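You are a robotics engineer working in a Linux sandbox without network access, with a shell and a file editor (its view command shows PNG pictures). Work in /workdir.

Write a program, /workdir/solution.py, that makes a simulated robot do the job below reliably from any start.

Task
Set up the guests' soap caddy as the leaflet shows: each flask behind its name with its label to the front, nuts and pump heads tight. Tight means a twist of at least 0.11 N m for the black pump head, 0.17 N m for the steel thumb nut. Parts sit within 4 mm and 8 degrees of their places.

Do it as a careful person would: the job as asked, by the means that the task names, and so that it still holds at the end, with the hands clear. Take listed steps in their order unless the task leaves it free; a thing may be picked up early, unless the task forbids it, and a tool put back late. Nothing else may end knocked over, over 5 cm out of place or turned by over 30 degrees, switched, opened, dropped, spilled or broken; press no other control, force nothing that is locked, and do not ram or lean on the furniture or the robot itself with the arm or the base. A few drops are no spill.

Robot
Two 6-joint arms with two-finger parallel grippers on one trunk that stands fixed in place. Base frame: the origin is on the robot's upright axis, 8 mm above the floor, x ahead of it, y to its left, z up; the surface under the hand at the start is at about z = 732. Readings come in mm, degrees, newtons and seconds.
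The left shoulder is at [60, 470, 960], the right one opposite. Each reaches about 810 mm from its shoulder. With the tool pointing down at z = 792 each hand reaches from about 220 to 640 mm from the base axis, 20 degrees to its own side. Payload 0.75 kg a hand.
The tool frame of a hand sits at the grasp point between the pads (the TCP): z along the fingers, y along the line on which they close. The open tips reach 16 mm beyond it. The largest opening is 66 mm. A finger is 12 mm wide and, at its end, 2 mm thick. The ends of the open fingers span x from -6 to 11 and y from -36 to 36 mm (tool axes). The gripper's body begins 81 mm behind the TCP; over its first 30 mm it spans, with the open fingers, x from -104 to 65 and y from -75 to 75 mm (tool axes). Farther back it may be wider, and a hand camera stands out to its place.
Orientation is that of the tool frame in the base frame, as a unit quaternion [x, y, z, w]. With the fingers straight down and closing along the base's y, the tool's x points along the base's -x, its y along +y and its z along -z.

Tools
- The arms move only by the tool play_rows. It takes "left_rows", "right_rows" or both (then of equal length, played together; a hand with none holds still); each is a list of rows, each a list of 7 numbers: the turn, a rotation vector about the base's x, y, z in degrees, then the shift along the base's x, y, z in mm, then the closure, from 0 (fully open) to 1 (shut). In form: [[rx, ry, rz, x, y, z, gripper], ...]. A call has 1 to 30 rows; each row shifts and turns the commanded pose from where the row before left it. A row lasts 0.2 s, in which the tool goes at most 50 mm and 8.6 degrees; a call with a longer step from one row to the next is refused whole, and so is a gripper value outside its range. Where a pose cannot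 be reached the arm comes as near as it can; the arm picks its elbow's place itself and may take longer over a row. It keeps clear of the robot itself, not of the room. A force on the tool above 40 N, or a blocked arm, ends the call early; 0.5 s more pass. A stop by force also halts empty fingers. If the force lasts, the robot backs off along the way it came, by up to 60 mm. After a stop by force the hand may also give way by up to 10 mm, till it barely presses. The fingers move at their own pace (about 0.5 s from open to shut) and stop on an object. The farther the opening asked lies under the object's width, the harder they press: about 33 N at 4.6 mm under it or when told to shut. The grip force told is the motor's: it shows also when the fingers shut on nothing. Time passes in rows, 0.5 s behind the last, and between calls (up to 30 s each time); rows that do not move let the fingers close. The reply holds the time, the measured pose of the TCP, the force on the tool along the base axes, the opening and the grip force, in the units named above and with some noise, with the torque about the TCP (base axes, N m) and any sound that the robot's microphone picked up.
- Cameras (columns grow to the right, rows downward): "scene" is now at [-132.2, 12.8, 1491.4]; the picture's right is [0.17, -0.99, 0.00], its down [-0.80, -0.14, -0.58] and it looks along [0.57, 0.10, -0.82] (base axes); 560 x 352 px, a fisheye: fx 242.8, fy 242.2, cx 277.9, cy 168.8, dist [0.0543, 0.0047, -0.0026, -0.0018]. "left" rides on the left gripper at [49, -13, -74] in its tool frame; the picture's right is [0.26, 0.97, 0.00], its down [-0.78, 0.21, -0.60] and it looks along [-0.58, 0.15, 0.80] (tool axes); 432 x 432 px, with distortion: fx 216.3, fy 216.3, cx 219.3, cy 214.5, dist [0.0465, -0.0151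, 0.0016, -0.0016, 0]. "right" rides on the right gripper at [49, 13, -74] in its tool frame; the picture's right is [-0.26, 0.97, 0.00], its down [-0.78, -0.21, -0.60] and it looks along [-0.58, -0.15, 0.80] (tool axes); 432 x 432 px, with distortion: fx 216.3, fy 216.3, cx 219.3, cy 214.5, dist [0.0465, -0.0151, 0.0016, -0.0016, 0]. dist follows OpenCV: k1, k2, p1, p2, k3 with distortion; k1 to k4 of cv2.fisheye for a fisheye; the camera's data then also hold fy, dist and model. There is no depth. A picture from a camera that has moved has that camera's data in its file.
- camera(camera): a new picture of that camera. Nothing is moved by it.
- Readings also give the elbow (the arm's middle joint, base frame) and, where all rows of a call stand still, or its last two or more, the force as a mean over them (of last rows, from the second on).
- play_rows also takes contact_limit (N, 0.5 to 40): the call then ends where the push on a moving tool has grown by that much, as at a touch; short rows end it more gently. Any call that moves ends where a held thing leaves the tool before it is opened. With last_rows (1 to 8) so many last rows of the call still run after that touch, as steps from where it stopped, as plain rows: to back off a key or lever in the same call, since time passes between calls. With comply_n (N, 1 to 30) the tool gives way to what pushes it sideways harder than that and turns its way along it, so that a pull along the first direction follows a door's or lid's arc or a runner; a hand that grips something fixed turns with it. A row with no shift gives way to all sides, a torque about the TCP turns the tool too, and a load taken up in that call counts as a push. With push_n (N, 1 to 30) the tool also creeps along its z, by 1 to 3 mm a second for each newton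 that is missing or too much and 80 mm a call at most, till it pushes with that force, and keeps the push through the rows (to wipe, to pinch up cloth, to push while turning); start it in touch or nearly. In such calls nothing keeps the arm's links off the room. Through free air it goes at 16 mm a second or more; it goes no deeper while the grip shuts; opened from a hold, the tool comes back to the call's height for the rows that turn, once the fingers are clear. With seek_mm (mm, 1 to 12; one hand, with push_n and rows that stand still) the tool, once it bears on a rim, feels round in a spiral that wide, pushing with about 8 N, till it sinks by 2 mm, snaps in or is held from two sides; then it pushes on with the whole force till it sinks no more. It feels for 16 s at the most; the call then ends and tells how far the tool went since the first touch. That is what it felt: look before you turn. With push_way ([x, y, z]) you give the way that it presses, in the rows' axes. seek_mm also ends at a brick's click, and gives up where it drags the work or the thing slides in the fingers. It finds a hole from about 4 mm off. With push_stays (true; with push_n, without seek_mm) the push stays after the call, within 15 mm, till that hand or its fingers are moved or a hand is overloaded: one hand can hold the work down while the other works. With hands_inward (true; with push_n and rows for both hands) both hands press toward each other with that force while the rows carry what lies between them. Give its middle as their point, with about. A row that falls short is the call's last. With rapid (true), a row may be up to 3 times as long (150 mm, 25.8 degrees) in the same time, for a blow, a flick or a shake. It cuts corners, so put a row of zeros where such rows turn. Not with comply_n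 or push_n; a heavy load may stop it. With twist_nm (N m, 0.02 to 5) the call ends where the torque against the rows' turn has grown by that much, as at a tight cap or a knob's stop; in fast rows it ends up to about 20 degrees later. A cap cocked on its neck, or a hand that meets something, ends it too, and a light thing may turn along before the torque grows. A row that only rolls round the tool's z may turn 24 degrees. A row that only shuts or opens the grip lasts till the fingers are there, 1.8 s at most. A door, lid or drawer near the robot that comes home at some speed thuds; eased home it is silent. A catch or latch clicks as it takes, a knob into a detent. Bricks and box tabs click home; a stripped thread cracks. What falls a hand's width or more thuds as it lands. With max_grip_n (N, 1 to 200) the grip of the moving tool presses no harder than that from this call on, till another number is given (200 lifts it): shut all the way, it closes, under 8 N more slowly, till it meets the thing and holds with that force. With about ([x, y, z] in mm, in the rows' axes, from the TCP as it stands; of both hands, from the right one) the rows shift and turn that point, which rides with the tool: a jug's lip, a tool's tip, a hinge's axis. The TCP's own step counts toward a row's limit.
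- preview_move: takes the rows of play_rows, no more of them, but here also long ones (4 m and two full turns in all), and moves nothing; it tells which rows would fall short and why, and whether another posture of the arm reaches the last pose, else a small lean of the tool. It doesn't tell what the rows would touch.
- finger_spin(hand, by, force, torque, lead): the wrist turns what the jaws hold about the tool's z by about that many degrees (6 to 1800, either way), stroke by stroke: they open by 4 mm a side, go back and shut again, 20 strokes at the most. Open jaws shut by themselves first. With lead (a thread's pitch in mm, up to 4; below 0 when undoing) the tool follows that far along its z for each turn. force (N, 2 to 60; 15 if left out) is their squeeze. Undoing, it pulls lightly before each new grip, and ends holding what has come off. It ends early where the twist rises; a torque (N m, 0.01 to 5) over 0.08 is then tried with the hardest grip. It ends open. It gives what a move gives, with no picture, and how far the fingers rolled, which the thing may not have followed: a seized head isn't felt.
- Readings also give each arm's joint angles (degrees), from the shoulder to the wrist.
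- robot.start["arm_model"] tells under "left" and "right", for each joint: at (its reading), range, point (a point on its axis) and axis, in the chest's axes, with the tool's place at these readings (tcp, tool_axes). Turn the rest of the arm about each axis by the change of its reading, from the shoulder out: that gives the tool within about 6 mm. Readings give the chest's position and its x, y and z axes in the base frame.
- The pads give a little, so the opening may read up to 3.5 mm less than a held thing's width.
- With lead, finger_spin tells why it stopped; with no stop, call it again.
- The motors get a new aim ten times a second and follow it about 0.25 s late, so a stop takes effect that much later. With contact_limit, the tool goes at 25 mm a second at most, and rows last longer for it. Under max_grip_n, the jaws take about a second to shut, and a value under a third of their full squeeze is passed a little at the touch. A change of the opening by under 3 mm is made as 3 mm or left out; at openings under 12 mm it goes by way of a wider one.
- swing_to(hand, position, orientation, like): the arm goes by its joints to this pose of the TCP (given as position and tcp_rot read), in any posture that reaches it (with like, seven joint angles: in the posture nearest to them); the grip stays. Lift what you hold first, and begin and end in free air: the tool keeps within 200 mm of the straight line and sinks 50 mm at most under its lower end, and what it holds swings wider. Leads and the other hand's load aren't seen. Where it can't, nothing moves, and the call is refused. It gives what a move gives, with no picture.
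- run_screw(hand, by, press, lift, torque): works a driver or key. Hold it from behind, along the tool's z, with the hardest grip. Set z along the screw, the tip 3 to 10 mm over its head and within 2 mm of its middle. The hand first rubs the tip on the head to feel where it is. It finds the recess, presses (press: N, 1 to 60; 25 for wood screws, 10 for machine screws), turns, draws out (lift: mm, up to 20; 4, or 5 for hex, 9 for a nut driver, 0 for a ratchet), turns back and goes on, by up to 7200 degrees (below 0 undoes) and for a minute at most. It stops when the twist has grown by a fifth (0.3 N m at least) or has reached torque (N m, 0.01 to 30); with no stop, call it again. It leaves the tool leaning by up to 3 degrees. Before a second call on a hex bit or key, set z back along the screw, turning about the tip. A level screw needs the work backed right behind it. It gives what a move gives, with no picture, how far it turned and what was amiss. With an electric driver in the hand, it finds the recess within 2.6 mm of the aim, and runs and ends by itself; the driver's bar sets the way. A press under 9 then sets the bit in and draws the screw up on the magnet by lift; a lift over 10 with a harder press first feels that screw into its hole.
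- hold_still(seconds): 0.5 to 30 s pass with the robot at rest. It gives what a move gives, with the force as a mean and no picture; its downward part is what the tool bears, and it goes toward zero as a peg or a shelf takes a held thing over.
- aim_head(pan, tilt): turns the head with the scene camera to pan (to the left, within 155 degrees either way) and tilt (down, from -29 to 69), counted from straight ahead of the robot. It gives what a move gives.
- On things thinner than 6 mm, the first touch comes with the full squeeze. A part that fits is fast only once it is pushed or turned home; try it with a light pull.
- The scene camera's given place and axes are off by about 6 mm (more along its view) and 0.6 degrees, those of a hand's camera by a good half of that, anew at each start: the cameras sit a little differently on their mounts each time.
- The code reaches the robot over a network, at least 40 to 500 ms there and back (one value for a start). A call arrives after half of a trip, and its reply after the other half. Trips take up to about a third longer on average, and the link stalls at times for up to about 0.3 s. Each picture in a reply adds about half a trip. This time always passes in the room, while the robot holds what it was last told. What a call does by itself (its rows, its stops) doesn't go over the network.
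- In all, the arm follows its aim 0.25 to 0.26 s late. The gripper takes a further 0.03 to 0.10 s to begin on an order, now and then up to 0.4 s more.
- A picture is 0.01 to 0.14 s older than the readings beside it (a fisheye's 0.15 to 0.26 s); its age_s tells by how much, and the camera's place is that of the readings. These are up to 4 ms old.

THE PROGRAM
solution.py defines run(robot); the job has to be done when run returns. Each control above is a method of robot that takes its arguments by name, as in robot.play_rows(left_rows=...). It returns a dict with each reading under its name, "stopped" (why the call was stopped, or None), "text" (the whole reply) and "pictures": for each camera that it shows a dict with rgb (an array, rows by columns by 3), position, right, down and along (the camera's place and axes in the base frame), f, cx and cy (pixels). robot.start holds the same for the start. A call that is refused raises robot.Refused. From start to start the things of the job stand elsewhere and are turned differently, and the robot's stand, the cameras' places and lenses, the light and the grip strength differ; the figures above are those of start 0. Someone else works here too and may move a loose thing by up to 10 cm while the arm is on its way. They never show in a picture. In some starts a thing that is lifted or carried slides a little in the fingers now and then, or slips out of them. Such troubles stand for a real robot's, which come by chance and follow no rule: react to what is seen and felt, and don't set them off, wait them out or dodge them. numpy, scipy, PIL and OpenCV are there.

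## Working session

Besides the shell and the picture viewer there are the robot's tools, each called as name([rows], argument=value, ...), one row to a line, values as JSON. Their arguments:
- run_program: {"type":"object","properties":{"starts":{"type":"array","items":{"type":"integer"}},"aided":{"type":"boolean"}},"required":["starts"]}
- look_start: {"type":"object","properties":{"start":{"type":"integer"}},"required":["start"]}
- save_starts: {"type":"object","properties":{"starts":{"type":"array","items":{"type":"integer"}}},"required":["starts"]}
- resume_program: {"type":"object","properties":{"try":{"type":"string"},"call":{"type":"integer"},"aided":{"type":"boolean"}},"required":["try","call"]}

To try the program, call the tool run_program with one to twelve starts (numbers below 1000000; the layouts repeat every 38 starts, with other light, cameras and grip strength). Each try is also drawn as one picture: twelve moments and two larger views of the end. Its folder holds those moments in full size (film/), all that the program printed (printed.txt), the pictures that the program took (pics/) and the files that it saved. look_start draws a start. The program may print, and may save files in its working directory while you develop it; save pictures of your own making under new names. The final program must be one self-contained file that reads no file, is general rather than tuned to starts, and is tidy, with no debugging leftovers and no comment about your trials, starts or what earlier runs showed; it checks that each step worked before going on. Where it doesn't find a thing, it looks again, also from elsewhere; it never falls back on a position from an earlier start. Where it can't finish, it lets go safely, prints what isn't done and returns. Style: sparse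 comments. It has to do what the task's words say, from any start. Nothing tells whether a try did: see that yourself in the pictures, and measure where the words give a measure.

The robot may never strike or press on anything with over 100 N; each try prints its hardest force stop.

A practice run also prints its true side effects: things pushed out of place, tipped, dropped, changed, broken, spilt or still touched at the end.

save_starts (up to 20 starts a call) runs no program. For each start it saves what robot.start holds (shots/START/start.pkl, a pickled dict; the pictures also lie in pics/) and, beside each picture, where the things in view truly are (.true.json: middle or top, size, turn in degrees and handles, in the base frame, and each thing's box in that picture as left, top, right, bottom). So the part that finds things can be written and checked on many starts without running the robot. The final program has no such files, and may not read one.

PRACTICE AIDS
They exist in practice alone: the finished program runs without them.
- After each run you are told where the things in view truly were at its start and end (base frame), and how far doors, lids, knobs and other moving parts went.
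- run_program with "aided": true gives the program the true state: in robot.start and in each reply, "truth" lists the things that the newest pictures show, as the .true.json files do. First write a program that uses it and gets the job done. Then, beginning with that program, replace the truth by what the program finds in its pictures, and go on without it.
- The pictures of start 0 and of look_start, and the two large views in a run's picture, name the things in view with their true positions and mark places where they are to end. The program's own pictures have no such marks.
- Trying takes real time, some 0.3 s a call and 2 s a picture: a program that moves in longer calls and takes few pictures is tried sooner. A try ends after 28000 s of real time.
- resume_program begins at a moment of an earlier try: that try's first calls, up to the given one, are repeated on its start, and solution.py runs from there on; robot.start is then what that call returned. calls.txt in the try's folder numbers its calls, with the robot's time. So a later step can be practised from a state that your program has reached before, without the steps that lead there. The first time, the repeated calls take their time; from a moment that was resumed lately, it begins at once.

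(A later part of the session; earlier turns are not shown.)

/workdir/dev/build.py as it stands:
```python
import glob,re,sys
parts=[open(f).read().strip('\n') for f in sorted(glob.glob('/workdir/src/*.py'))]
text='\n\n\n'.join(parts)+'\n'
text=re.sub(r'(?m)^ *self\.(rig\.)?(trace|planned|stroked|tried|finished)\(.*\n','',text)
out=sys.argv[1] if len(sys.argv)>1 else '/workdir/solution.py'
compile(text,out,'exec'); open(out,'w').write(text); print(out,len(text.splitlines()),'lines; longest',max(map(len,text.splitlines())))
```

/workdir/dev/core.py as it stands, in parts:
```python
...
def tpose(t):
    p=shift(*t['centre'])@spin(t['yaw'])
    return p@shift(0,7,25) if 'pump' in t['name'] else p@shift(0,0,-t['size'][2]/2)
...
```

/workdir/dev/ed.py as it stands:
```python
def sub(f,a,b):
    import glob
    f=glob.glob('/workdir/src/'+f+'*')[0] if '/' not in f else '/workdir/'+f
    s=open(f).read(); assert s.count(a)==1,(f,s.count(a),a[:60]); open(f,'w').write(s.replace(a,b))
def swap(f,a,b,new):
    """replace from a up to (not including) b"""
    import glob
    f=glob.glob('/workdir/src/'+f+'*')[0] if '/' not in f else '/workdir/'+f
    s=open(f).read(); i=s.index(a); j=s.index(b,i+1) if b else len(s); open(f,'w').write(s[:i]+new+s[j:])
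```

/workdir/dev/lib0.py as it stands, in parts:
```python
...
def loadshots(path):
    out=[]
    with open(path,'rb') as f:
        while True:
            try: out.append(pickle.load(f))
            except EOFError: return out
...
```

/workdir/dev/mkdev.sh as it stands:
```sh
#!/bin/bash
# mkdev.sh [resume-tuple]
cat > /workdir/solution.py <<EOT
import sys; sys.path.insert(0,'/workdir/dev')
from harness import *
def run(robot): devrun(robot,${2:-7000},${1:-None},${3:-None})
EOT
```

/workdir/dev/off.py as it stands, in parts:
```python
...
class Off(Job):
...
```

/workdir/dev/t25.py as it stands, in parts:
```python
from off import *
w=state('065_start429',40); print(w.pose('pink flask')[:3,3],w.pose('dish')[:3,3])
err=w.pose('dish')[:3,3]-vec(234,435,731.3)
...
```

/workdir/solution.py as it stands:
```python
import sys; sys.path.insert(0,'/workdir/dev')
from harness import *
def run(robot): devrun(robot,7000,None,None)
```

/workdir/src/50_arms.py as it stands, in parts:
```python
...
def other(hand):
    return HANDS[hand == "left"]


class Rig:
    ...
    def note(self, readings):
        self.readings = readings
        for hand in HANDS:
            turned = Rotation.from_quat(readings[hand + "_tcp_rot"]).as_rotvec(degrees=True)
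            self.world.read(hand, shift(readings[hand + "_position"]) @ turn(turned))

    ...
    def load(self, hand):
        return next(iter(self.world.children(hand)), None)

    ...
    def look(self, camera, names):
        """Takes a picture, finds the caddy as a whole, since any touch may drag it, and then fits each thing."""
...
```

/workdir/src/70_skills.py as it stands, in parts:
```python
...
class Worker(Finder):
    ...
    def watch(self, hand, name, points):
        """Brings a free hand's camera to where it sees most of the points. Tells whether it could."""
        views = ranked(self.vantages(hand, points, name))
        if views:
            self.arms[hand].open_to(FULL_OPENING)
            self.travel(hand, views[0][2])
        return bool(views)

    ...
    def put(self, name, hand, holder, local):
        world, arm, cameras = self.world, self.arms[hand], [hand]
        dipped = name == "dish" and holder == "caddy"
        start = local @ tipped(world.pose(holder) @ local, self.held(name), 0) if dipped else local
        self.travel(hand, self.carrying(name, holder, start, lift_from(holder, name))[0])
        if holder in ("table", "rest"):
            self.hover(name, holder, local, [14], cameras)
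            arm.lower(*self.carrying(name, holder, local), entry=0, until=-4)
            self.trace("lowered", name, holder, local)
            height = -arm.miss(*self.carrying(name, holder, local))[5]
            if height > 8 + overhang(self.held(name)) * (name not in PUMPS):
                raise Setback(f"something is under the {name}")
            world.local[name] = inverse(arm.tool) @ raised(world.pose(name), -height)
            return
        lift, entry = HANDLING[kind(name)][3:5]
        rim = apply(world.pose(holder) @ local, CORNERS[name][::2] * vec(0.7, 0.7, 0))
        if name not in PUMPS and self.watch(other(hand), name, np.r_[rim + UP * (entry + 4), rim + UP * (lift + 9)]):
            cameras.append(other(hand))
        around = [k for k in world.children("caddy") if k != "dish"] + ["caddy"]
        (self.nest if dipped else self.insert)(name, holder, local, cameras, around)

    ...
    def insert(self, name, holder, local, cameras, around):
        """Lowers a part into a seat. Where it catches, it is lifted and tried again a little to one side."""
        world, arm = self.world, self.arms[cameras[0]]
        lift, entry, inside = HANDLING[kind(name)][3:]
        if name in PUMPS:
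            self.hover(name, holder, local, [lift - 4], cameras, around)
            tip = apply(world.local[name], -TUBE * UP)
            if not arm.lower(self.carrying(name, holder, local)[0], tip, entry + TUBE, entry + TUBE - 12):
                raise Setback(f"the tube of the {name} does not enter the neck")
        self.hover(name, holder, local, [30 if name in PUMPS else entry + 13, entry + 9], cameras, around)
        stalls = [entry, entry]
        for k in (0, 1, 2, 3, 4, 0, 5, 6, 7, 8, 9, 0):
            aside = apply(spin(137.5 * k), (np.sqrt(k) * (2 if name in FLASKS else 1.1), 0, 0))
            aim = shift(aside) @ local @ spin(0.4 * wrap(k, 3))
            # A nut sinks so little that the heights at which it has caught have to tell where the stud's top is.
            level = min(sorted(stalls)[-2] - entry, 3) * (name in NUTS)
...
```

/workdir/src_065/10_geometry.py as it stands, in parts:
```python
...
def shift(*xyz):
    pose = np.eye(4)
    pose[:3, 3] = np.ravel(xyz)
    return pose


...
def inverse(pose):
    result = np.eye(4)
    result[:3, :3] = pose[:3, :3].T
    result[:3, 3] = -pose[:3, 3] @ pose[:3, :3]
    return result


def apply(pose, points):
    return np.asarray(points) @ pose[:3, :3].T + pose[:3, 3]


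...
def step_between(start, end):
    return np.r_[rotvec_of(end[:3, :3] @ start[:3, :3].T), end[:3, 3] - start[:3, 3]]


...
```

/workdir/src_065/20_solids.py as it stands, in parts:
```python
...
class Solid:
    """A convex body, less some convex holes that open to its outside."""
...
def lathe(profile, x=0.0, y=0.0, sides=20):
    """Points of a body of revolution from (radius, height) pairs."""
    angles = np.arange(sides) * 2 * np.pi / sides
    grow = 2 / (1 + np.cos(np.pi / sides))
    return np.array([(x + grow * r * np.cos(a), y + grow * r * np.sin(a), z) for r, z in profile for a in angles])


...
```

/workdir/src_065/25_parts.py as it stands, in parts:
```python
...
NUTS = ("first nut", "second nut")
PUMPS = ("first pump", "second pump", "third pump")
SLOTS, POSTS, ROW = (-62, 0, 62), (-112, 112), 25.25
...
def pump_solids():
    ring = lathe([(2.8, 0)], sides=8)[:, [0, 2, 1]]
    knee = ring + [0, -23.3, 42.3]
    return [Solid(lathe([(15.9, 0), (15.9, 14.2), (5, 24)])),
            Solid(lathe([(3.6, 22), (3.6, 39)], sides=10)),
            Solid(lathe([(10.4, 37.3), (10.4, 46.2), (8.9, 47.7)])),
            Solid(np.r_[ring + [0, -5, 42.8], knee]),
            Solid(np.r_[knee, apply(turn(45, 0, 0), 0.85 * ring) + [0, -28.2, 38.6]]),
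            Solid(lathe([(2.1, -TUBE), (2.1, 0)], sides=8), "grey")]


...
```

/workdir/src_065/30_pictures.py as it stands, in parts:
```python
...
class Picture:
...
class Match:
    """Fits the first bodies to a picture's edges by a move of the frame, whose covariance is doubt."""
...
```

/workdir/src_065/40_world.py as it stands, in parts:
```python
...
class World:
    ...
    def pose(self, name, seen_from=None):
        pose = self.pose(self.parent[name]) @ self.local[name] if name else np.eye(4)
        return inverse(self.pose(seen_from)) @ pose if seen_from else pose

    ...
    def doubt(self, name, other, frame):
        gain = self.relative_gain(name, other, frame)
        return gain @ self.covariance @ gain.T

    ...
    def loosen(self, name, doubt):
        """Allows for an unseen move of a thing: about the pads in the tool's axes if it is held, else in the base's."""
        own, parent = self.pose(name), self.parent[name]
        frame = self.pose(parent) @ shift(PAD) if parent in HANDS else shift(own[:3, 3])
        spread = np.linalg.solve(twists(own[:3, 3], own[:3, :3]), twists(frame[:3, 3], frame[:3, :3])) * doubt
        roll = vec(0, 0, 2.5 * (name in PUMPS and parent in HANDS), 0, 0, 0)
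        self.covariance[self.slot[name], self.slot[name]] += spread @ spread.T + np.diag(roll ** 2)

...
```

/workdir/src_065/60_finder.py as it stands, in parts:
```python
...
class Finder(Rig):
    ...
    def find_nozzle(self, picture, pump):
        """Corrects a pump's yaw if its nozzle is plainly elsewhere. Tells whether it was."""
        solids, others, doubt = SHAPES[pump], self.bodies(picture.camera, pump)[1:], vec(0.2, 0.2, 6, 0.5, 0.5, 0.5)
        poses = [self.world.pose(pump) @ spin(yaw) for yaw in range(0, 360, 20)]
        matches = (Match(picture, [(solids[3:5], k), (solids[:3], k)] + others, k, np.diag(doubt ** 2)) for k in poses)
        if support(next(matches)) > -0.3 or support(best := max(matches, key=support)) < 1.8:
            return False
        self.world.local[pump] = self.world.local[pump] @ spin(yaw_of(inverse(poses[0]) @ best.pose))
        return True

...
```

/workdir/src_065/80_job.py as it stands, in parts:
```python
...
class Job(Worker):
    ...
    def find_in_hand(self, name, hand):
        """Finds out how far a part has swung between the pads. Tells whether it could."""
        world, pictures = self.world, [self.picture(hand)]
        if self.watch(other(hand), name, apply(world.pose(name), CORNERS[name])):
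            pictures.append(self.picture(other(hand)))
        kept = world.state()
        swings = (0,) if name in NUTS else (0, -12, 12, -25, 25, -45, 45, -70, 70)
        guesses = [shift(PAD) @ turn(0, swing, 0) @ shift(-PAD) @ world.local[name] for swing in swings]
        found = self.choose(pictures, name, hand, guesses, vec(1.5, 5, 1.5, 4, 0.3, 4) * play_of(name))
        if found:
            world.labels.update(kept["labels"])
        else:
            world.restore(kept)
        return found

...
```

View /workdir/pics/m.png

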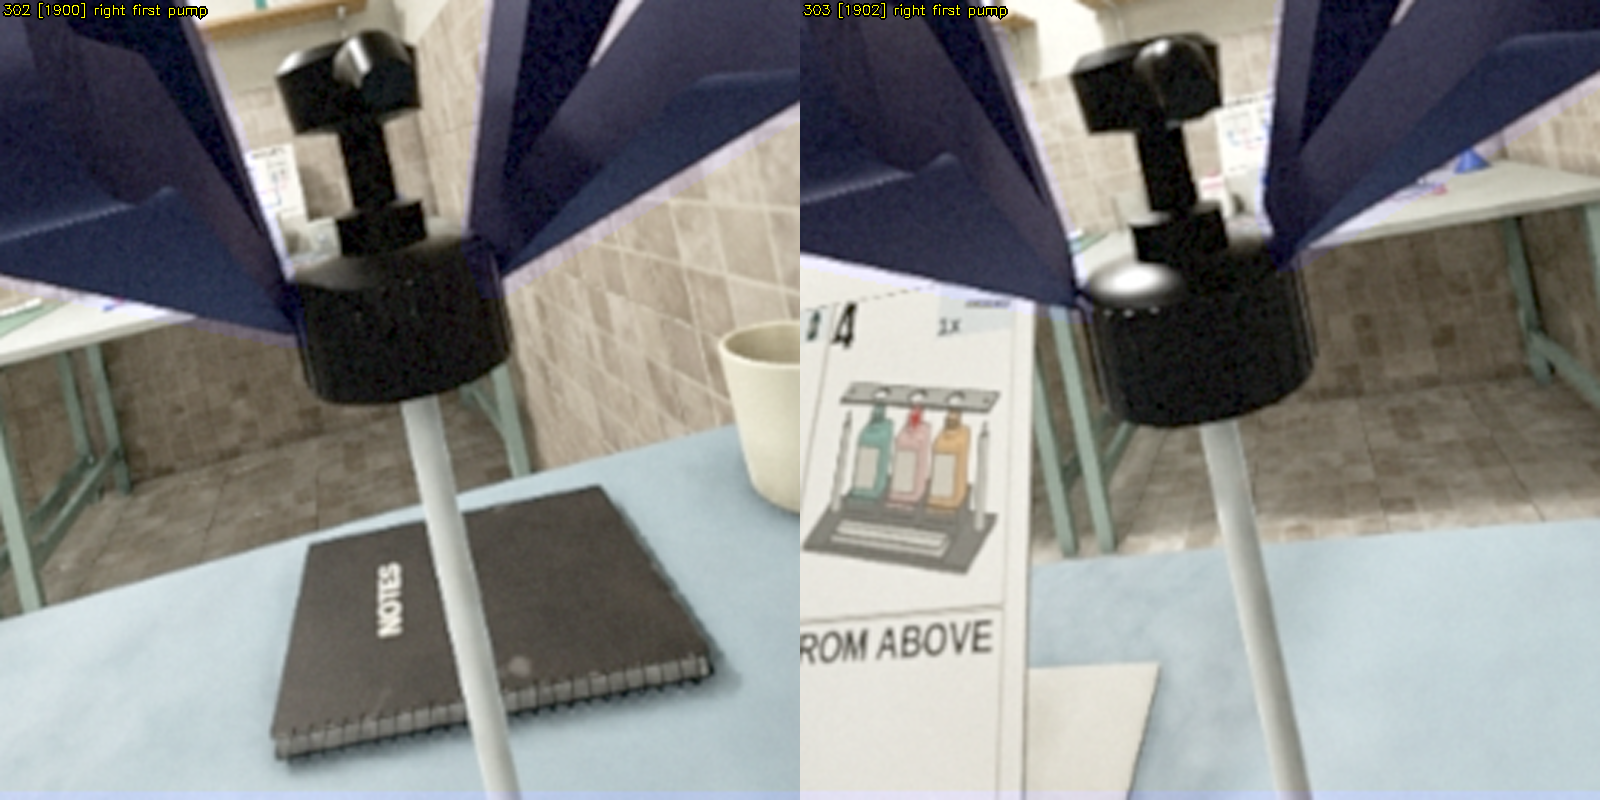

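```bash
cd /workdir/dev; cat > t29.py <<'E'
from core import *
import core
if not os.path.exists('pumps.pkl'):
    D=[]
    for d in sorted(glob.glob('/workdir/runs/06[45]*')):
        last=-9
        for s in loadshots(d+'/shots.pkl'):
            k=' '.join(s['tag'].split()[2:]); h=s['hand']
            if k in PUMPS and s['n']>last+1:
                held=s['reply'][h+'_grip_force']>10
                if held and s['poses'][k][2,3]<900 or not held and s['n']%4: continue
                last=s['n']; s.pop('marks'); s['name']=k; s['held']=held; s['run']=d[-3:]; D.append(s)
    pickle.dump(D,open('pumps.pkl','wb'))
D=pickle.load(open('pumps.pkl','rb')); print(len(D))
ring = lathe([(2.8, 0)], sides=8)[:, [0, 2, 1]]; knee = ring + [0, -23.3, 42.3]
def model(r=15.9,h=14.6,r2=13.5,top=17,boss=6.5,bh=24,stem=3.6,hr=10.4,h0=37.3,h1=47.7,tube=2.1,z0=0):
    return [Solid(lathe([(r, z0), (r, h), (r2, top)])),Solid(lathe([(boss,16),(boss,bh)],sides=12)),Solid(lathe([(stem, 22), (stem, 39)], sides=10)),
      Solid(lathe([(hr, h0), (hr, h1-1.5), (hr-1.5, h1)]))]+SHAPES[PUMPS[0]][-3:-1]+[Solid(lathe([(tube, -TUBE), (tube, 0)], sides=8), "grey")]
PICS=[]
for s in D[::int(sys.argv[1])]:
    p=Picture(s['hand'],s['pic'],None); p.free=np.unpackbits(s['free']).reshape(p.free.shape).astype(np.float32); p.pose=s['pose']; p.rgb=p.tone=None; PICS.append((s,p))
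def test(solids,tag):
    R=[];Q=[]
    for s,p in PICS:
        P=s['poses']; k=s['name']; t=P[s['hand']]@shift(PAD)
        others=[(SHAPES[n],P[n]) for n in P if n in SHAPES and n!=k]
        if s['held']:
            m=Match(p,[(solids,P[k])]+others,t,np.diag(vec(2,9,2,5,.3,6)**2)); R.append(np.r_[m.score,step_between(np.eye(4),inverse(t)@m.pose)[[1,3,5]]])
        else:
            m=Match(p,[(solids,P[k])]+others,P[k],np.diag(vec(1,1,3,1,1,1)**2)); Q.append(m.score)
    R=np.array(R); print(tag,'held %.3f'%R[:,0].mean(),np.median(R[:,1:],0),np.percentile(R[:,1:],84,0)-np.percentile(R[:,1:],16,0),'free %.3f'%np.mean(Q),flush=True)
test(SHAPES[PUMPS[0]],'now')
for k in eval(sys.argv[2]): test(model(**k),k)
E
time timeout 550 python3 t29.py 3 "[{},dict(r=15.5),dict(r=15.2),dict(top=16),dict(top=18),dict(r2=11),dict(boss=7),dict(bh=23),dict(hr=10),dict(h0=38),dict(h1=47),dict(z0=.6),dict(stem=3.3),dict(tube=2.4)]"
```

```text
506
now held 0.636 [-0. -0. -0.] [0.3 0.1 0.1] free 0.648
{} held 0.656 [0.2 0.  0.1] [0.7 0.2 0.6] free 0.653
{'r': 15.5} held 0.650 [ 0.4  0.4 -0.3] [0.6 0.3 0.3] free 0.649
{'r': 15.2} held 0.631 [ 0.5  0.7 -0.5] [1.2 0.5 0.6] free 0.628
{'top': 16} held 0.656 [-0. -0.  0.] [0.7 0.1 0.3] free 0.656
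{'top': 18} held 0.637 [0.2 0.  0.1] [1.1 0.2 0.7] free 0.648
{'r2': 11} held 0.656 [-0. -0.  0.] [0.6 0.1 0.3] free 0.655
{'boss': 7} held 0.659 [0.3 0.  0.1] [0.6 0.2 0.7] free 0.652
{'bh': 23} held 0.650 [0.1 0.  0.1] [0.6 0.1 0.5] free 0.650
{'hr': 10} held 0.648 [-0.1  0.1 -0.2] [1.2 0.3 0.6] free 0.635
{'h0': 38} held 0.644 [0.1 0.  0.1] [2.3 0.3 1.1] free 0.651
{'h1': 47} held 0.645 [ 0.   0.2 -0.5] [1.4 0.4 1.5] free 0.649
{'z0': 0.6} held 0.657 [ 0.3  0.6 -0.4] [1.3 0.5 0.6] free 0.652
{'stem': 3.3} held 0.649 [0.1 0.  0. ] [0.7 0.1 0.5] free 0.652
{'tube': 2.4} held 0.662 [0.2 0.  0.1] [0.7 0.2 0.5] free 0.651
real	2m10.626s
user	1m59.258s
sys	0m6.937s
```

```bash
cd /workdir/dev; cat > e14.py <<'E'
from ed import *
sub('25','''    return [Solid(lathe([(15.9, 0), (15.9, 14.2), (5, 24)])),
''','''    return [Solid(lathe([(15.9, 0), (15.9, 14.6), (13, 16.4)])),
            Solid(lathe([(6.8, 16), (6.8, 24)], sides=12)),
''')
sub('25','[(2.1, -TUBE), (2.1, 0)]','[(2.3, -TUBE), (2.3, 0)]')
sub('60','[(solids[3:5], k), (solids[:3], k)]','[(solids[4:6], k), (solids[:4], k)]')
E
python3 e14.py; cat > t30.py <<'E'
from off import *
for call,ns in ((1908,(305,306)),(1980,(325,326))):
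    o=Off('065_start429',call); w=o.world; k='first pump'
    def rep(tag):
        t=[t for t in o.cur['truth'] if 'pump' in t['name'] and t['centre'][2]>950][0]; c=[tpose(t) for t in o.cur['truth'] if 'bottle' in t['name']]
        print(tag,'centre err',apply(w.pose(k),vec(0,-7,-25))-t['centre'],'tip',apply(w.pose(k),-TUBE*UP),'sd',np.sqrt(np.diag(w.doubt(k,'right',w.pose('right')@shift(PAD)))), 'slid',step_between(o.grips['right'].tool,o.held(k).tool))
    for n in ns+ns:
        o.cur=next(s for s in o.S if s['n']==n); o.note(o.cur['reply'])
        if n==ns[0]: rep('before'); w.loosen(k,vec(0.2, 0.7, 0.2, 0.4, 0.05, 0.6))
        p,M=o.look(o.cur['hand'],['plate','stand',k]); rep(f'{n} {M[k].score:.2f}/{M[k].length:.0f}/{M[k].surprise:.1f}')
E
timeout 200 python3 t30.py
```

```text
before centre err [-3.1  4.9  3.7] tip [503.4  60.2 929.8] sd [0.3 0.4 0.3 0.1 0.1 0.2] slid [ 3.5 -1.  -2.3  0.1  0.7  7.5]
305 0.53/531/0.6 centre err [-2.9  5.4  3.8] tip [503.7  60.5 929.9] sd [0.4 0.4 0.3 0.1 0.1 0.3] slid [ 3.4 -0.9 -2.6  0.1  0.6  7.5]
306 0.61/186/4.3 centre err [-0.2  4.8  3. ] tip [508.7  60.2 929.3] sd [0.4 0.3 0.3 0.1 0.1 0.2] slid [ 2.2 -0.7 -2.6  0.1  0.7  7.5]
before centre err [-0.1  4.8  3. ] tip [508.7  60.3 929.3] sd [0.4 0.3 0.3 0.1 0.1 0.2] slid [ 2.2 -0.7 -2.6  0.1  0.7  7.5]
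305 0.54/529/1.0 centre err [-0.6  5.2  3. ] tip [507.4  60.4 929.2] sd [0.4 0.4 0.3 0.1 0.1 0.2] slid [ 2.9 -0.7 -2.3  0.1  0.6  7.5]
306 0.62/171/2.7 centre err [0.2 5.1 2.8] tip [509.6  60.6 929.2] sd [0.4 0.3 0.3 0.1 0.1 0.2] slid [ 2.  -0.6 -2.4  0.1  0.7  7.5]
before centre err [2.4 5.6 3. ] tip [521.3  70.1 943.3] sd [0.4 0.4 0.3 0.1 0.1 0.3] slid [ 4.9 -0.7 -3.6 -0.3 -3.9  9.8]
325 0.50/524/4.2 centre err [3.  5.8 3.7] tip [521.   69.2 943.7] sd [0.5 0.4 0.4 0.1 0.1 0.3] slid [ 5.8 -0.2 -2.  -0.1 -5.4  9.1]
326 0.46/272/2.4 centre err [2.9 5.6 3.3] tip [519.9  68.7 943.1] sd [0.5 0.3 0.3 0.1 0.1 0.3] slid [ 6.4 -0.3 -2.  -0.1 -5.6  9.1]
before centre err [2.9 5.8 3.2] tip [520.  69. 943.] sd [0.5 0.3 0.3 0.1 0.1 0.3] slid [ 6.4 -0.3 -2.  -0.1 -5.6  9.1]
325 0.52/527/2.0 centre err [2.9 5.7 3.1] tip [519.7  68.1 942.8] sd [0.6 0.4 0.4 0.1 0.1 0.3] slid [ 6.7  0.1 -1.7 -0.  -5.8  9. ]
326 0.45/266/0.8 centre err [2.7 5.3 3.2] tip [519.3  67.6 942.9] sd [0.6 0.3 0.4 0.1 0.1 0.3] slid [ 6.9  0.1 -1.8 -0.1 -5.9  9. ]
```

```bash
cd /workdir/dev; cat > e15.py <<'E'
from ed import *
sub('70',"if name not in PUMPS and self.watch(other(hand)","if self.watch(other(hand)")
sub('70',"entry + TUBE, entry + TUBE - 12)","entry + TUBE, entry + TUBE - 20)")
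E
python3 e15.py; for r in 433 434 437; do n=$(grep -n Setback ../runs/065_start$r/log.txt | head -1 | cut -d: -f1); sed -n "$((n-5)),$((n))p" ../runs/065_start$r/log.txt | sed 's/  */ /g' | cut -c1-260; echo; done; n=$(grep -n 'swung' ../runs/065_start429/log.txt | head -1 | cut -d: -f1); sed -n "$((n-3)),$((n))p" ../runs/065_start429/log.txt | sed 's/  */ /g' | cut -c1-260
```

```text
#206 [1154] right whole 0.64/2084/1.0 | plate 0.76/389/1.2 | third 0.66/200/1.9 e[-2. 7.7 -5.7 -3.8]
 [1162] stroke third pump r38 w31.2 90/90 sum 504 Tz 0.10 g33 y[140] F [-7. -9. 2.] pad [ 1.1 -0.6 12.9]
#207 [1167] right whole 0.66/2262/0.9 | plate 0.76/344/1.0 | third 0.72/272/2.2 e[-1.9 7.5 -5.6 -3.5]
 [1171] stroke third pump r30 w30.8 82/82 sum 586 Tz 0.09 g33 y[-138] F [ -9. -11. -0.] pad [ 0.7 1.1 12.8]
#208 [1177] left whole 0.57/1315/1.2 | plate 0.76/436/0.5 | stand 0.68/171/2.8 | third 0.53/244/1.1 e[-3.3 7.6 -5.8 -4.5]
Setback at the pump head on the orange flask: the nozzle of the third pump has swung round

#11 [35] left dish 0.85/318/0.2 e[ 0.3 3.2 1.2 -3.5]
#12 [37] left dish 0.86/318/0.5 e[ 0.4 3.5 1. -3.4]
#13 [39] left dish 0.85/344/1.1 e[ 0.5 4.2 0.4 -3.3]
#14 [44] left dish 0.84/196/1.4 e[ 0. 4.5 -1.5 -2.1]
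#15 [49] left whole 0.05/251/3.3 | caddy 0.05/251/3.3 e[-0.1 4.7 -1.2 -3.2] | dish 0.82/198/2.9 e[ 0.4 2.2 8. -2.4]
Setback at the drip dish: the caddy is not where it was

#21 [75] right whole 0.49/1789/1.6 | caddy 0.53/1422/1.1 e[-0.1 2.1 -1.7 -2.1] | stand 0.00/0/0.0 e[179.2 3.8 -2.4 -2.2]
#22 [79] left whole 0.48/1556/2.9 | caddy 0.51/1212/2.1 e[-0.1 1.6 -1.6 -2.6] | stand 0.77/104/1.0 e[179.2 3.9 -2.4 -2.7]
#23 [82] left whole 0.51/1762/2.8 | caddy 0.55/1412/1.7 e[-0.2 2.1 -1.8 -2.5] | stand 0.60/156/1.5 e[179.2 3.8 -2.3 -2.6]
 choose dish caddy [0.1, 0.21, 0.2, 0.15, 0.14, 0.06, 0.08, 0.11, 0.02, 0.21, 0.23] True [456.2 -49. 739.8] e[-0.5 -4.8 -0. -3.2]
 [82] left dish [-8. 0.4 -0.3 1.3 -5.4 2.4]
Setback at the drip dish: the dish does not sit right

#271 [1705] left whole 0.58/3075/0.7 | plate 0.70/746/1.0 | stand 0.83/28/0.9 | second 0.72/207/1.7 e[0.2 0.1 7.6 2.7]
 [1712] stroke second pump l0 w31.2 47/60 sum 707 STOP Tz -0.06 g20 y[-1] F [-2. 1. 1.] pad [ 0.6 -0.5 12.7]
#272 [1716] left whole 0.61/2827/0.9 | plate 0.72/695/0.8 | stand 0.80/104/0.8 | second 0.57/200/0.9 e[-48.7 0. 8.2 2.4]
Setback at the pump head on the pink flask: the nozzle of the second pump has swung round
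```

```bash
cd /workdir; dev/mkdev.sh; python3 dev/build.py /tmp/sol.py; cp -r src src_067
```

```text
/tmp/sol.py 2241 lines; longest 137
```

run_program(starts=[439,440,441,442,443,444,445,446,447,448,449,450], aided=true)

```text
start 439: the program ran to its end; ended at 2953 s after 1600 calls; force stops 0; side effects: none; picture: runs/067_start439/film.png
truly, at the start (base frame, mm): black bottle caddy middle [504.0, 8.0, 807.0], turned -113.0 degrees; steel drip dish middle [356.0, 431.0, 741.0], turned -55.0 degrees; teal shampoo flask middle [367.0, 284.0, 805.0], turned -98.0 degrees; pink conditioner flask middle [462.0, 360.0, 805.0], turned -89.0 degrees; orange shower gel flask middle [458.0, 187.0, 805.0], turned -40.0 degrees; silver lock plate middle [338.0, -10.0, 751.0], turned -79.0 degrees; steel thumb nut middle [459.0, -220.0, 742.0], turned -36.0 degrees; steel thumb nut middle [409.0, -322.0, 742.0], turned 97.0 degrees; black pump head middle [634.0, -206.0, 823.0], turned -108.0 degrees; black pump head middle [614.0, -265.0, 823.0], turned -108.0 degrees; black pump head middle [594.0, -324.0, 823.0], turned -108.0 degrees; grey plate rest middle [338.0, -10.0, 741.0], turned -79.0 degrees
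truly, at the end (base frame, mm): black bottle caddy middle [511.0, 7.0, 807.0], turned -116.0 degrees; steel drip dish middle [483.0, 20.0, 751.0], turned 63.0 degrees; teal shampoo flask middle [561.0, 52.0, 815.0], turned -119.0 degrees; pink conditioner flask middle [533.0, -4.0, 815.0], turned -118.0 degrees; orange shower gel flask middle [506.0, -60.0, 815.0], turned -118.0 degrees; silver lock plate middle [534.0, -4.0, 868.0], turned -116.0 degrees; black pump head middle [555.0, 55.0, 847.0], turned -119.0 degrees; black pump head middle [527.0, -1.0, 847.0], turned -117.0 degrees; black pump head middle [499.0, -57.0, 847.0], turned -113.0 degrees
286 left thumb nut: the left hand cannot reach so far
339 left thumb nut: the plate is not where it was
1594 The caddy is set up.
pecks 22 moves 15 cpu 159 di te pi or lo nu pu pu pu

start 440: the program ran to its end; ended at 2744 s after 1243 calls; force stops 0; side effects: none; picture: runs/067_start440/film.png
truly, at the start (base frame, mm): black bottle caddy middle [474.0, 100.0, 823.0], turned -92.0 degrees; steel drip dish middle [318.0, 257.0, 757.0], turned 154.0 degrees; teal shampoo flask middle [526.0, 356.0, 821.0], turned -67.0 degrees; pink conditioner flask middle [456.0, 461.0, 821.0], turned -114.0 degrees; orange shower gel flask middle [588.0, 166.0, 821.0], turned -92.0 degrees; silver lock plate middle [346.0, 45.0, 767.0], turned -99.0 degrees; steel thumb nut middle [272.0, -88.0, 758.0], turned -20.0 degrees; steel thumb nut middle [331.0, -147.0, 758.0], turned 110.0 degrees; black pump head middle [497.0, -149.0, 839.0], turned -95.0 degrees; black pump head middle [491.0, -211.0, 839.0], turned -95.0 degrees; black pump head middle [486.0, -273.0, 839.0], turned -95.0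 degrees; grey drying stand middle [498.0, -212.0, 807.0], turned -95.0 degrees; grey plate rest middle [346.0, 45.0, 757.0], turned -99.0 degrees; soap caddy leaflet middle [759.0, 253.0, 882.0], turned -82.0 degrees
truly, at the end (base frame, mm): black bottle caddy middle [472.0, 100.0, 823.0], turned -96.0 degrees; steel drip dish middle [443.0, 102.0, 767.0], turned -96.0 degrees; teal shampoo flask middle [504.0, 160.0, 831.0], turned -96.0 degrees; pink conditioner flask middle [497.0, 98.0, 831.0], turned -98.0 degrees; orange shower gel flask middle [491.0, 37.0, 831.0], turned -97.0 degrees; silver lock plate middle [497.0, 99.0, 884.0], turned 84.0 degrees; steel thumb nut middle [487.0, -14.0, 895.0], turned 2.0 degrees; black pump head middle [497.0, 161.0, 863.0], turned -98.0 degrees; black pump head middle [490.0, 99.0, 863.0], turned -98.0 degrees; black pump head middle [484.0, 38.0, 863.0], turned -97.0 degrees; grey drying stand middle [498.0, -212.0, 807.0], turned -95.0 degrees
1237 The caddy is set up.
pecks 14 moves 12 cpu 140 di te pi or lo nu pu pu pu

start 441: the program ran to its end; ended at 2176 s after 1124 calls; force stops 0; side effects: none; picture: runs/067_start441/film.png
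truly, at the start (base frame, mm): black bottle caddy middle [416.0, 55.0, 810.0], turned -78.0 degrees; steel drip dish middle [308.0, 379.0, 744.0], turned 113.0 degrees; teal shampoo flask middle [423.0, 427.0, 808.0], turned -72.0 degrees; pink conditioner flask middle [400.0, 542.0, 808.0], turned -52.0 degrees; orange shower gel flask middle [420.0, 273.0, 808.0], turned -110.0 degrees; silver lock plate middle [232.0, 103.0, 754.0], turned -80.0 degrees; steel thumb nut middle [232.0, -122.0, 745.0], turned -99.0 degrees; steel thumb nut middle [308.0, -91.0, 745.0], turned -44.0 degrees; black pump head middle [513.0, -153.0, 826.0], turned -74.0 degrees; black pump head middle [530.0, -213.0, 826.0], turned -74.0 degrees; black pump head middle [547.0, -272.0, 826.0], turned -74.0 degrees; grey drying stand middle [537.0, -211.0, 794.0], turned -74.0 degrees; grey plate rest middle [232.0, 103.0, 744.0], turned -80.0 degrees
truly, at the end (base frame, mm): black bottle caddy middle [417.0, 54.0, 810.0], turned -79.0 degrees; steel drip dish middle [387.0, 47.0, 754.0], turned 101.0 degrees; teal shampoo flask middle [430.0, 120.0, 818.0], turned -81.0 degrees; pink conditioner flask middle [443.0, 59.0, 818.0], turned -79.0 degrees; orange shower gel flask middle [454.0, -1.0, 818.0], turned -81.0 degrees; silver lock plate middle [442.0, 58.0, 871.0], turned 101.0 degrees; black pump head middle [423.0, 119.0, 850.0], turned -79.0 degrees; black pump head middle [436.0, 57.0, 850.0], turned -74.0 degrees; black pump head middle [447.0, -3.0, 850.0], turned -76.0 degrees; soap caddy leaflet middle [609.0, 432.0, 870.0], turned -87.0 degrees
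32 drip dish: the dish is not where it was
1116 The caddy is set up.
pecks 12 moves 13 cpu 143 di te pi or lo nu nu pu pu[0.7 1.  0. ]/5 pu

start 442: the program ran to its end; ended at 2296 s after 1172 calls; force stops 0; side effects: none; picture: runs/067_start442/film.png
truly, at the start (base frame, mm): black bottle caddy middle [432.0, -138.0, 821.0], turned -124.0 degrees; steel drip dish middle [411.0, 243.0, 755.0], turned -94.0 degrees; teal shampoo flask middle [564.0, 108.0, 819.0], turned -76.0 degrees; pink conditioner flask middle [470.0, 379.0, 819.0], turned -112.0 degrees; orange shower gel flask middle [475.0, 125.0, 819.0], turned -140.0 degrees; silver lock plate middle [290.0, -15.0, 765.0], turned -89.0 degrees; steel thumb nut middle [275.0, -233.0, 755.0], turned -125.0 degrees; steel thumb nut middle [350.0, -303.0, 755.0], turned -72.0 degrees; black pump head middle [434.0, -371.0, 837.0], turned -91.0 degrees; black pump head middle [432.0, -433.0, 837.0], turned -91.0 degrees; black pump head middle [431.0, -495.0, 837.0], turned -91.0 degrees; grey plate rest middle [290.0, -15.0, 755.0], turned -89.0 degrees; grey drying stand middle [439.0, -433.0, 805.0], turned -91.0 degrees
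truly, at the end (base frame, mm): black bottle caddy middle [426.0, -138.0, 821.0], turned -124.0 degrees; steel drip dish middle [402.0, -120.0, 765.0], turned 56.0 degrees; teal shampoo flask middle [482.0, -101.0, 829.0], turned -127.0 degrees; pink conditioner flask middle [447.0, -152.0, 829.0], turned -126.0 degrees; orange shower gel flask middle [412.0, -202.0, 829.0], turned -126.0 degrees; silver lock plate middle [446.0, -152.0, 882.0], turned 56.0 degrees; steel thumb nut middle [384.0, -244.0, 892.0], turned 100.0 degrees; black pump head middle [476.0, -97.0, 861.0], turned -122.0 degrees; black pump head middle [441.0, -148.0, 861.0], turned -124.0 degrees; black pump head middle [406.0, -198.0, 861.0], turned -125.0 degrees; grey drying stand middle [438.0, -433.0, 805.0], turned -92.0 degrees
32 drip dish: the dish does not sit right
1164 The caddy is set up.
pecks 14 moves 12 cpu 141 di te pi or lo nu nu pu pu pu

start 443: the program ran to its end; ended at 2223 s after 1210 calls; force stops 0; side effects: none; picture: runs/067_start443/film.png
truly, at the start (base frame, mm): black bottle caddy middle [522.0, -39.0, 818.0], turned -84.0 degrees; steel drip dish middle [346.0, 292.0, 752.0], turned 176.0 degrees; teal shampoo flask middle [504.0, 340.0, 816.0], turned 144.0 degrees; pink conditioner flask middle [424.0, 415.0, 816.0], turned 165.0 degrees; orange shower gel flask middle [535.0, 170.0, 816.0], turned 16.0 degrees; silver lock plate middle [346.0, 10.0, 762.0], turned -75.0 degrees; steel thumb nut middle [322.0, -207.0, 752.0], turned -115.0 degrees; steel thumb nut middle [333.0, -274.0, 752.0], turned -112.0 degrees; black pump head middle [581.0, -241.0, 834.0], turned -57.0 degrees; black pump head middle [615.0, -292.0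, 834.0], turned -57.0 degrees; black pump head middle [649.0, -344.0, 834.0], turned -57.0 degrees; grey plate rest middle [346.0, 10.0, 752.0], turned -75.0 degrees; grey drying stand middle [621.0, -288.0, 802.0], turned -57.0 degrees
truly, at the end (base frame, mm): black bottle caddy middle [521.0, -42.0, 818.0], turned -88.0 degrees; steel drip dish middle [490.0, -44.0, 762.0], turned -88.0 degrees; teal shampoo flask middle [544.0, 21.0, 826.0], turned -90.0 degrees; pink conditioner flask middle [546.0, -42.0, 826.0], turned -88.0 degrees; orange shower gel flask middle [548.0, -104.0, 826.0], turned -90.0 degrees; silver lock plate middle [545.0, -42.0, 879.0], turned -88.0 degrees; black pump head middle [537.0, 20.0, 858.0], turned -86.0 degrees; black pump head middle [539.0, -44.0, 858.0], turned -76.0 degrees; black pump head middle [541.0, -104.0, 858.0], turned -85.0 degrees
850 P pink flask: the hand does not get to the second pump
1204 The caddy is set up.
pecks 10 moves 10 cpu 132 di te pi or lo nu nu pu pu[ 2.6 -0.3  0. ]/12 pu

start 444: the program ran to its end; ended at 2232 s after 1160 calls; force stops 0; side effects: none; picture: runs/067_start444/film.png
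truly, at the start (base frame, mm): black bottle caddy middle [447.0, -48.0, 812.0], turned -117.0 degrees; steel drip dish middle [343.0, 190.0, 746.0], turned -86.0 degrees; teal shampoo flask middle [620.0, 247.0, 810.0], turned 165.0 degrees; pink conditioner flask middle [513.0, 310.0, 810.0], turned 67.0 degrees; orange shower gel flask middle [445.0, 227.0, 810.0], turned 100.0 degrees; silver lock plate middle [283.0, -35.0, 756.0], turned -83.0 degrees; steel thumb nut middle [240.0, -234.0, 747.0], turned -85.0 degrees; steel thumb nut middle [318.0, -329.0, 747.0], turned -78.0 degrees; black pump head middle [523.0, -340.0, 828.0], turned -135.0 degrees; black pump head middle [479.0, -384.0, 828.0], turned -135.0 degrees; black pump head middle [436.0, -428.0, 828.0], turned -135.0 degrees; grey plate rest middle [283.0, -35.0, 746.0], turned -83.0 degrees; grey drying stand middle [484.0, -389.0, 796.0], turned -135.0 degrees
truly, at the end (base frame, mm): black bottle caddy middle [448.0, -48.0, 812.0], turned -116.0 degrees; steel drip dish middle [419.0, -35.0, 756.0], turned 64.0 degrees; teal shampoo flask middle [498.0, -3.0, 820.0], turned -117.0 degrees; pink conditioner flask middle [470.0, -59.0, 820.0], turned -119.0 degrees; orange shower gel flask middle [443.0, -115.0, 820.0], turned -118.0 degrees; silver lock plate middle [471.0, -58.0, 873.0], turned 64.0 degrees; steel thumb nut middle [421.0, -159.0, 884.0], turned 159.0 degrees; black pump head middle [491.0, 0.0, 852.0], turned -113.0 degrees; black pump head middle [464.0, -57.0, 852.0], turned -110.0 degrees; black pump head middle [436.0, -112.0, 852.0], turned -117.0 degrees; grey drying stand middle [482.0, -389.0, 796.0], turned -136.0 degrees
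555 !! [591] None ['right hand out of reach, approached as far as the arm can: row 4 (row 4: j
1151 The caddy is set up.
pecks 12 moves 11 cpu 131 di te pi or lo nu nu pu pu[1.1 0.1 0. ]/6 pu

start 445: the program ran to its end; ended at 3272 s after 1767 calls; force stops 0; side effects: none; picture: runs/067_start445/film.png
truly, at the start (base frame, mm): black bottle caddy middle [545.0, -71.0, 813.0], turned -115.0 degrees; steel drip dish middle [410.0, 388.0, 747.0], turned 106.0 degrees; teal shampoo flask middle [525.0, 347.0, 811.0], turned 173.0 degrees; pink conditioner flask middle [668.0, 323.0, 811.0], turned -104.0 degrees; orange shower gel flask middle [445.0, 182.0, 811.0], turned -112.0 degrees; silver lock plate middle [382.0, 23.0, 757.0], turned -79.0 degrees; steel thumb nut middle [365.0, -166.0, 748.0], turned -69.0 degrees; steel thumb nut middle [329.0, -299.0, 748.0], turned 150.0 degrees; black pump head middle [505.0, -267.0, 829.0], turned -112.0 degrees; black pump head middle [482.0, -324.0, 829.0], turned -112.0 degrees; black pump head middle [459.0, -382.0, 829.0], turned -112.0 degrees; grey plate rest middle [382.0, 23.0, 747.0], turned -79.0 degrees; grey drying stand middle [489.0, -327.0, 797.0], turned -112.0 degrees
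truly, at the end (base frame, mm): black bottle caddy middle [559.0, -72.0, 813.0], turned -121.0 degrees; steel drip dish middle [534.0, -56.0, 757.0], turned -121.0 degrees; teal shampoo flask middle [612.0, -32.0, 821.0], turned -124.0 degrees; pink conditioner flask middle [580.0, -85.0, 821.0], turned -123.0 degrees; orange shower gel flask middle [548.0, -138.0, 821.0], turned -123.0 degrees; silver lock plate middle [579.0, -85.0, 874.0], turned -122.0 degrees; black pump head middle [606.0, -28.0, 853.0], turned -121.0 degrees; black pump head middle [573.0, -82.0, 853.0], turned -112.0 degrees; black pump head middle [542.0, -135.0, 853.0], turned -116.0 degrees; grey drying stand middle [489.0, -326.0, 797.0], turned -112.0 degrees
32 drip dish: no grip takes the dish to its place
389 left thumb nut: the second nut does not go into its place
1569 P orange flask: the right hand cannot reach so far
1759 The caddy is set up.
pecks 27 moves 14 cpu 162 di te pi or lo nu nu pu pu[ 1.4 -1.1  0. ]/9 pu[ 0.8 -0.4  0. ]/5

start 446: the program ran to its end; ended at 2476 s after 1176 calls; force stops 0; side effects: none; picture: runs/067_start446/film.png
truly, at the start (base frame, mm): black bottle caddy middle [473.0, -39.0, 819.0], turned -106.0 degrees; steel drip dish middle [244.0, 182.0, 753.0], turned -111.0 degrees; teal shampoo flask middle [399.0, 266.0, 817.0], turned -104.0 degrees; pink conditioner flask middle [310.0, 335.0, 817.0], turned 27.0 degrees; orange shower gel flask middle [369.0, 143.0, 817.0], turned -112.0 degrees; silver lock plate middle [299.0, -73.0, 763.0], turned -69.0 degrees; steel thumb nut middle [407.0, -259.0, 754.0], turned -160.0 degrees; steel thumb nut middle [346.0, -349.0, 754.0], turned -55.0 degrees; black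 pump head middle [526.0, -270.0, 835.0], turned -79.0 degrees; black pump head middle [538.0, -331.0, 835.0], turned -79.0 degrees; black pump head middle [551.0, -392.0, 835.0], turned -79.0 degrees; grey plate rest middle [299.0, -73.0, 753.0], turned -69.0 degrees; grey drying stand middle [545.0, -330.0, 803.0], turned -79.0 degrees
truly, at the end (base frame, mm): black bottle caddy middle [476.0, -39.0, 819.0], turned -106.0 degrees; steel drip dish middle [445.0, -31.0, 763.0], turned -106.0 degrees; teal shampoo flask middle [517.0, 13.0, 827.0], turned -108.0 degrees; pink conditioner flask middle [500.0, -46.0, 827.0], turned -109.0 degrees; orange shower gel flask middle [482.0, -106.0, 827.0], turned -107.0 degrees; silver lock plate middle [499.0, -46.0, 880.0], turned 74.0 degrees; black pump head middle [510.0, 15.0, 859.0], turned -103.0 degrees; black pump head middle [493.0, -45.0, 859.0], turned -105.0 degrees; black pump head middle [475.0, -105.0, 859.0], turned -102.0 degrees; soap caddy leaflet middle [564.0, 356.0, 879.0], turned -79.0 degrees; grey drying stand middle [545.0, -329.0, 803.0], turned -79.0 degrees
476 !! [487] stopped in row 9 (right hand): the held thing left the tool; the commanded pose i
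476 right thumb nut: the second nut did not come along
1168 The caddy is set up.
pecks 12 moves 11 cpu 142 di te pi or lo nu nu pu pu pu

start 447: the program ran to its end; ended at 2295 s after 1221 calls; force stops 0; side effects: none; picture: runs/067_start447/film.png
truly, at the start (base frame, mm): black bottle caddy middle [493.0, 64.0, 814.0], turned -81.0 degrees; steel drip dish middle [536.0, 377.0, 748.0], turned 109.0 degrees; teal shampoo flask middle [387.0, 321.0, 812.0], turned 121.0 degrees; pink conditioner flask middle [346.0, 473.0, 812.0], turned 144.0 degrees; orange shower gel flask middle [442.0, 248.0, 812.0], turned -57.0 degrees; silver lock plate middle [330.0, 27.0, 758.0], turned -79.0 degrees; steel thumb nut middle [470.0, -177.0, 748.0], turned 149.0 degrees; steel thumb nut middle [324.0, -210.0, 748.0], turned -107.0 degrees; black pump head middle [567.0, -201.0, 830.0], turned -86.0 degrees; black pump head middle [571.0, -263.0, 830.0], turned -86.0 degrees; black pump head middle [575.0, -325.0, 830.0], turned -86.0 degrees; grey plate rest middle [330.0, 27.0, 748.0], turned -79.0 degrees; grey drying stand middle [578.0, -263.0, 798.0], turned -86.0 degrees; soap caddy leaflet middle [733.0, 399.0, 873.0], turned -88.0 degrees
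truly, at the end (base frame, mm): black bottle caddy middle [488.0, 60.0, 814.0], turned -84.0 degrees; steel drip dish middle [459.0, 55.0, 758.0], turned -84.0 degrees; teal shampoo flask middle [506.0, 124.0, 822.0], turned -86.0 degrees; pink conditioner flask middle [513.0, 63.0, 822.0], turned -86.0 degrees; orange shower gel flask middle [520.0, 1.0, 822.0], turned -86.0 degrees; silver lock plate middle [512.0, 63.0, 875.0], turned -84.0 degrees; black pump head middle [499.0, 123.0, 854.0], turned -77.0 degrees; black pump head middle [506.0, 62.0, 854.0], turned -82.0 degrees; black pump head middle [512.0, 0.0, 854.0], turned -85.0 degrees
1215 The caddy is set up.
pecks 12 moves 12 cpu 135 di te pi or lo nu nu pu[ 0.5 -0.7  0. ]/7 pu pu

start 448: the program ran to its end; ended at 3463 s after 1831 calls; force stops 0; side effects: none; picture: runs/067_start448/film.png
truly, at the start (base frame, mm): black bottle caddy middle [511.0, -69.0, 809.0], turned -63.0 degrees; steel drip dish middle [394.0, 323.0, 743.0], turned -56.0 degrees; teal shampoo flask middle [648.0, 143.0, 807.0], turned -83.0 degrees; pink conditioner flask middle [630.0, 396.0, 807.0], turned 74.0 degrees; orange shower gel flask middle [504.0, 179.0, 807.0], turned -90.0 degrees; silver lock plate middle [355.0, -118.0, 753.0], turned -92.0 degrees; steel thumb nut middle [341.0, -282.0, 744.0], turned -50.0 degrees; steel thumb nut middle [480.0, -386.0, 744.0], turned -158.0 degrees; black pump head middle [583.0, -291.0, 825.0], turned -64.0 degrees; black pump head middle [610.0, -347.0, 825.0], turned -64.0 degrees; black pump head middle [637.0, -403.0, 825.0], turned -64.0 degrees; grey plate rest middle [355.0, -118.0, 743.0], turned -92.0 degrees
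truly, at the end (base frame, mm): black bottle caddy middle [494.0, -87.0, 809.0], turned -71.0 degrees; steel drip dish middle [466.0, -99.0, 756.0], turned -71.0 degrees; teal shampoo flask middle [497.0, -21.0, 817.0], turned -73.0 degrees; pink conditioner flask middle [517.0, -79.0, 817.0], turned -72.0 degrees; orange shower gel flask middle [538.0, -138.0, 817.0], turned -73.0 degrees; silver lock plate middle [517.0, -78.0, 870.0], turned -71.0 degrees; black pump head middle [490.0, -23.0, 849.0], turned -70.0 degrees; black pump head middle [510.0, -81.0, 849.0], turned -70.0 degrees; black pump head middle [531.0, -140.0, 849.0], turned -71.0 degrees
1823 The caddy is set up.
pecks 20 moves 12 cpu 153 di[2.2 0.7 3. ]/0 te pi or lo nu pu pu pu

start 449: the program ran to its end; ended at 1533 s after 747 calls; force stops 0; side effects: none; picture: runs/067_start449/film.png
truly, at the start (base frame, mm): black bottle caddy middle [405.0, 79.0, 821.0], turned -100.0 degrees; steel drip dish middle [546.0, 174.0, 755.0], turned 100.0 degrees; teal shampoo flask middle [361.0, 287.0, 819.0], turned -124.0 degrees; pink conditioner flask middle [564.0, 343.0, 819.0], turned 67.0 degrees; orange shower gel flask middle [465.0, 326.0, 819.0], turned -98.0 degrees; silver lock plate middle [253.0, 46.0, 765.0], turned -77.0 degrees; steel thumb nut middle [306.0, -158.0, 755.0], turned -87.0 degrees; steel thumb nut middle [382.0, -128.0, 755.0], turned -129.0 degrees; black pump head middle [506.0, -143.0, 837.0], turned -116.0 degrees; black pump head middle [479.0, -199.0, 837.0], turned -116.0 degrees; black pump head middle [453.0, -255.0, 837.0], turned -116.0 degrees; grey drying stand middle [486.0, -202.0, 805.0], turned -116.0 degrees; grey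 plate rest middle [253.0, 46.0, 755.0], turned -77.0 degrees
truly, at the end (base frame, mm): black bottle caddy middle [408.0, 77.0, 821.0], turned -100.0 degrees; steel drip dish middle [378.0, 81.0, 765.0], turned -100.0 degrees; teal shampoo flask middle [444.0, 134.0, 829.0], turned -100.0 degrees; pink conditioner flask middle [433.0, 72.0, 829.0], turned -100.0 degrees; orange shower gel flask middle [421.0, 12.0, 829.0], turned -100.0 degrees; silver lock plate middle [433.0, 73.0, 882.0], turned 80.0 degrees; steel thumb nut middle [413.0, -38.0, 892.0], turned 165.0 degrees; black pump head middle [506.0, -143.0, 837.0], turned -116.0 degrees; black pump head middle [479.0, -199.0, 837.0], turned -116.0 degrees; black pump head middle [453.0, -255.0, 837.0], turned -116.0 degrees; grey drying stand middle [486.0, -202.0, 805.0], turned -116.0 degrees
272 left thumb nut: the first nut is not where it was
345 left thumb nut: the grip missed the first nut
352 !! [354] None ['heard: thud']
635 left thumb nut: the nut or its place is not to be seen
662 left thumb nut: no grip takes the first nut to its place
702 left thumb nut: the nut or its place is not to be seen
742 Not done: left thumb nut, P teal flask, P pink flask, P orange flask
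pecks 7 moves 7 cpu 149 di te pi or lo nu pu[137.6 116.5 -24. ]/-16 pu[197.5  99.6 -24. ]/-16 pu[257.1  83.7 -24. ]/-16

start 450: the program ran to its end; ended at 2422 s after 1280 calls; force stops 0; side effects: none; picture: runs/067_start450/film.png
truly, at the start (base frame, mm): black bottle caddy middle [457.0, 99.0, 819.0], turned -99.0 degrees; steel drip dish middle [300.0, 403.0, 753.0], turned -127.0 degrees; teal shampoo flask middle [358.0, 270.0, 817.0], turned 147.0 degrees; pink conditioner flask middle [510.0, 463.0, 817.0], turned -17.0 degrees; orange shower gel flask middle [575.0, 289.0, 817.0], turned -46.0 degrees; silver lock plate middle [285.0, 89.0, 763.0], turned -69.0 degrees; steel thumb nut middle [417.0, -108.0, 754.0], turned 29.0 degrees; steel thumb nut middle [303.0, -179.0, 754.0], turned -79.0 degrees; black pump head middle [576.0, -110.0, 835.0], turned -86.0 degrees; black pump head middle [580.0, -172.0, 835.0], turned -86.0 degrees; black pump head middle [569.0, -258.0, 759.0], turned -88.0 degrees; grey plate rest middle [285.0, 89.0, 753.0], turned -69.0 degrees; grey drying stand middle [588.0, -172.0, 803.0], turned -86.0 degrees
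truly, at the end (base frame, mm): black bottle caddy middle [458.0, 98.0, 819.0], turned -100.0 degrees; steel drip dish middle [429.0, 103.0, 763.0], turned 80.0 degrees; teal shampoo flask middle [495.0, 154.0, 827.0], turned -101.0 degrees; pink conditioner flask middle [483.0, 94.0, 827.0], turned -101.0 degrees; orange shower gel flask middle [472.0, 33.0, 827.0], turned -103.0 degrees; silver lock plate middle [483.0, 95.0, 880.0], turned 80.0 degrees; steel thumb nut middle [503.0, 204.0, 891.0], turned -19.0 degrees; steel thumb nut middle [463.0, -16.0, 891.0], turned 176.0 degrees; black pump head middle [488.0, 156.0, 859.0], turned -101.0 degrees; black pump head middle [476.0, 96.0, 859.0], turned -100.0 degrees; black pump head middle [465.0, 34.0, 859.0], turned -100.0 degrees
1272 The caddy is set up.
pecks 13 moves 13 cpu 162 di te pi or lo nu nu pu pu pu
```

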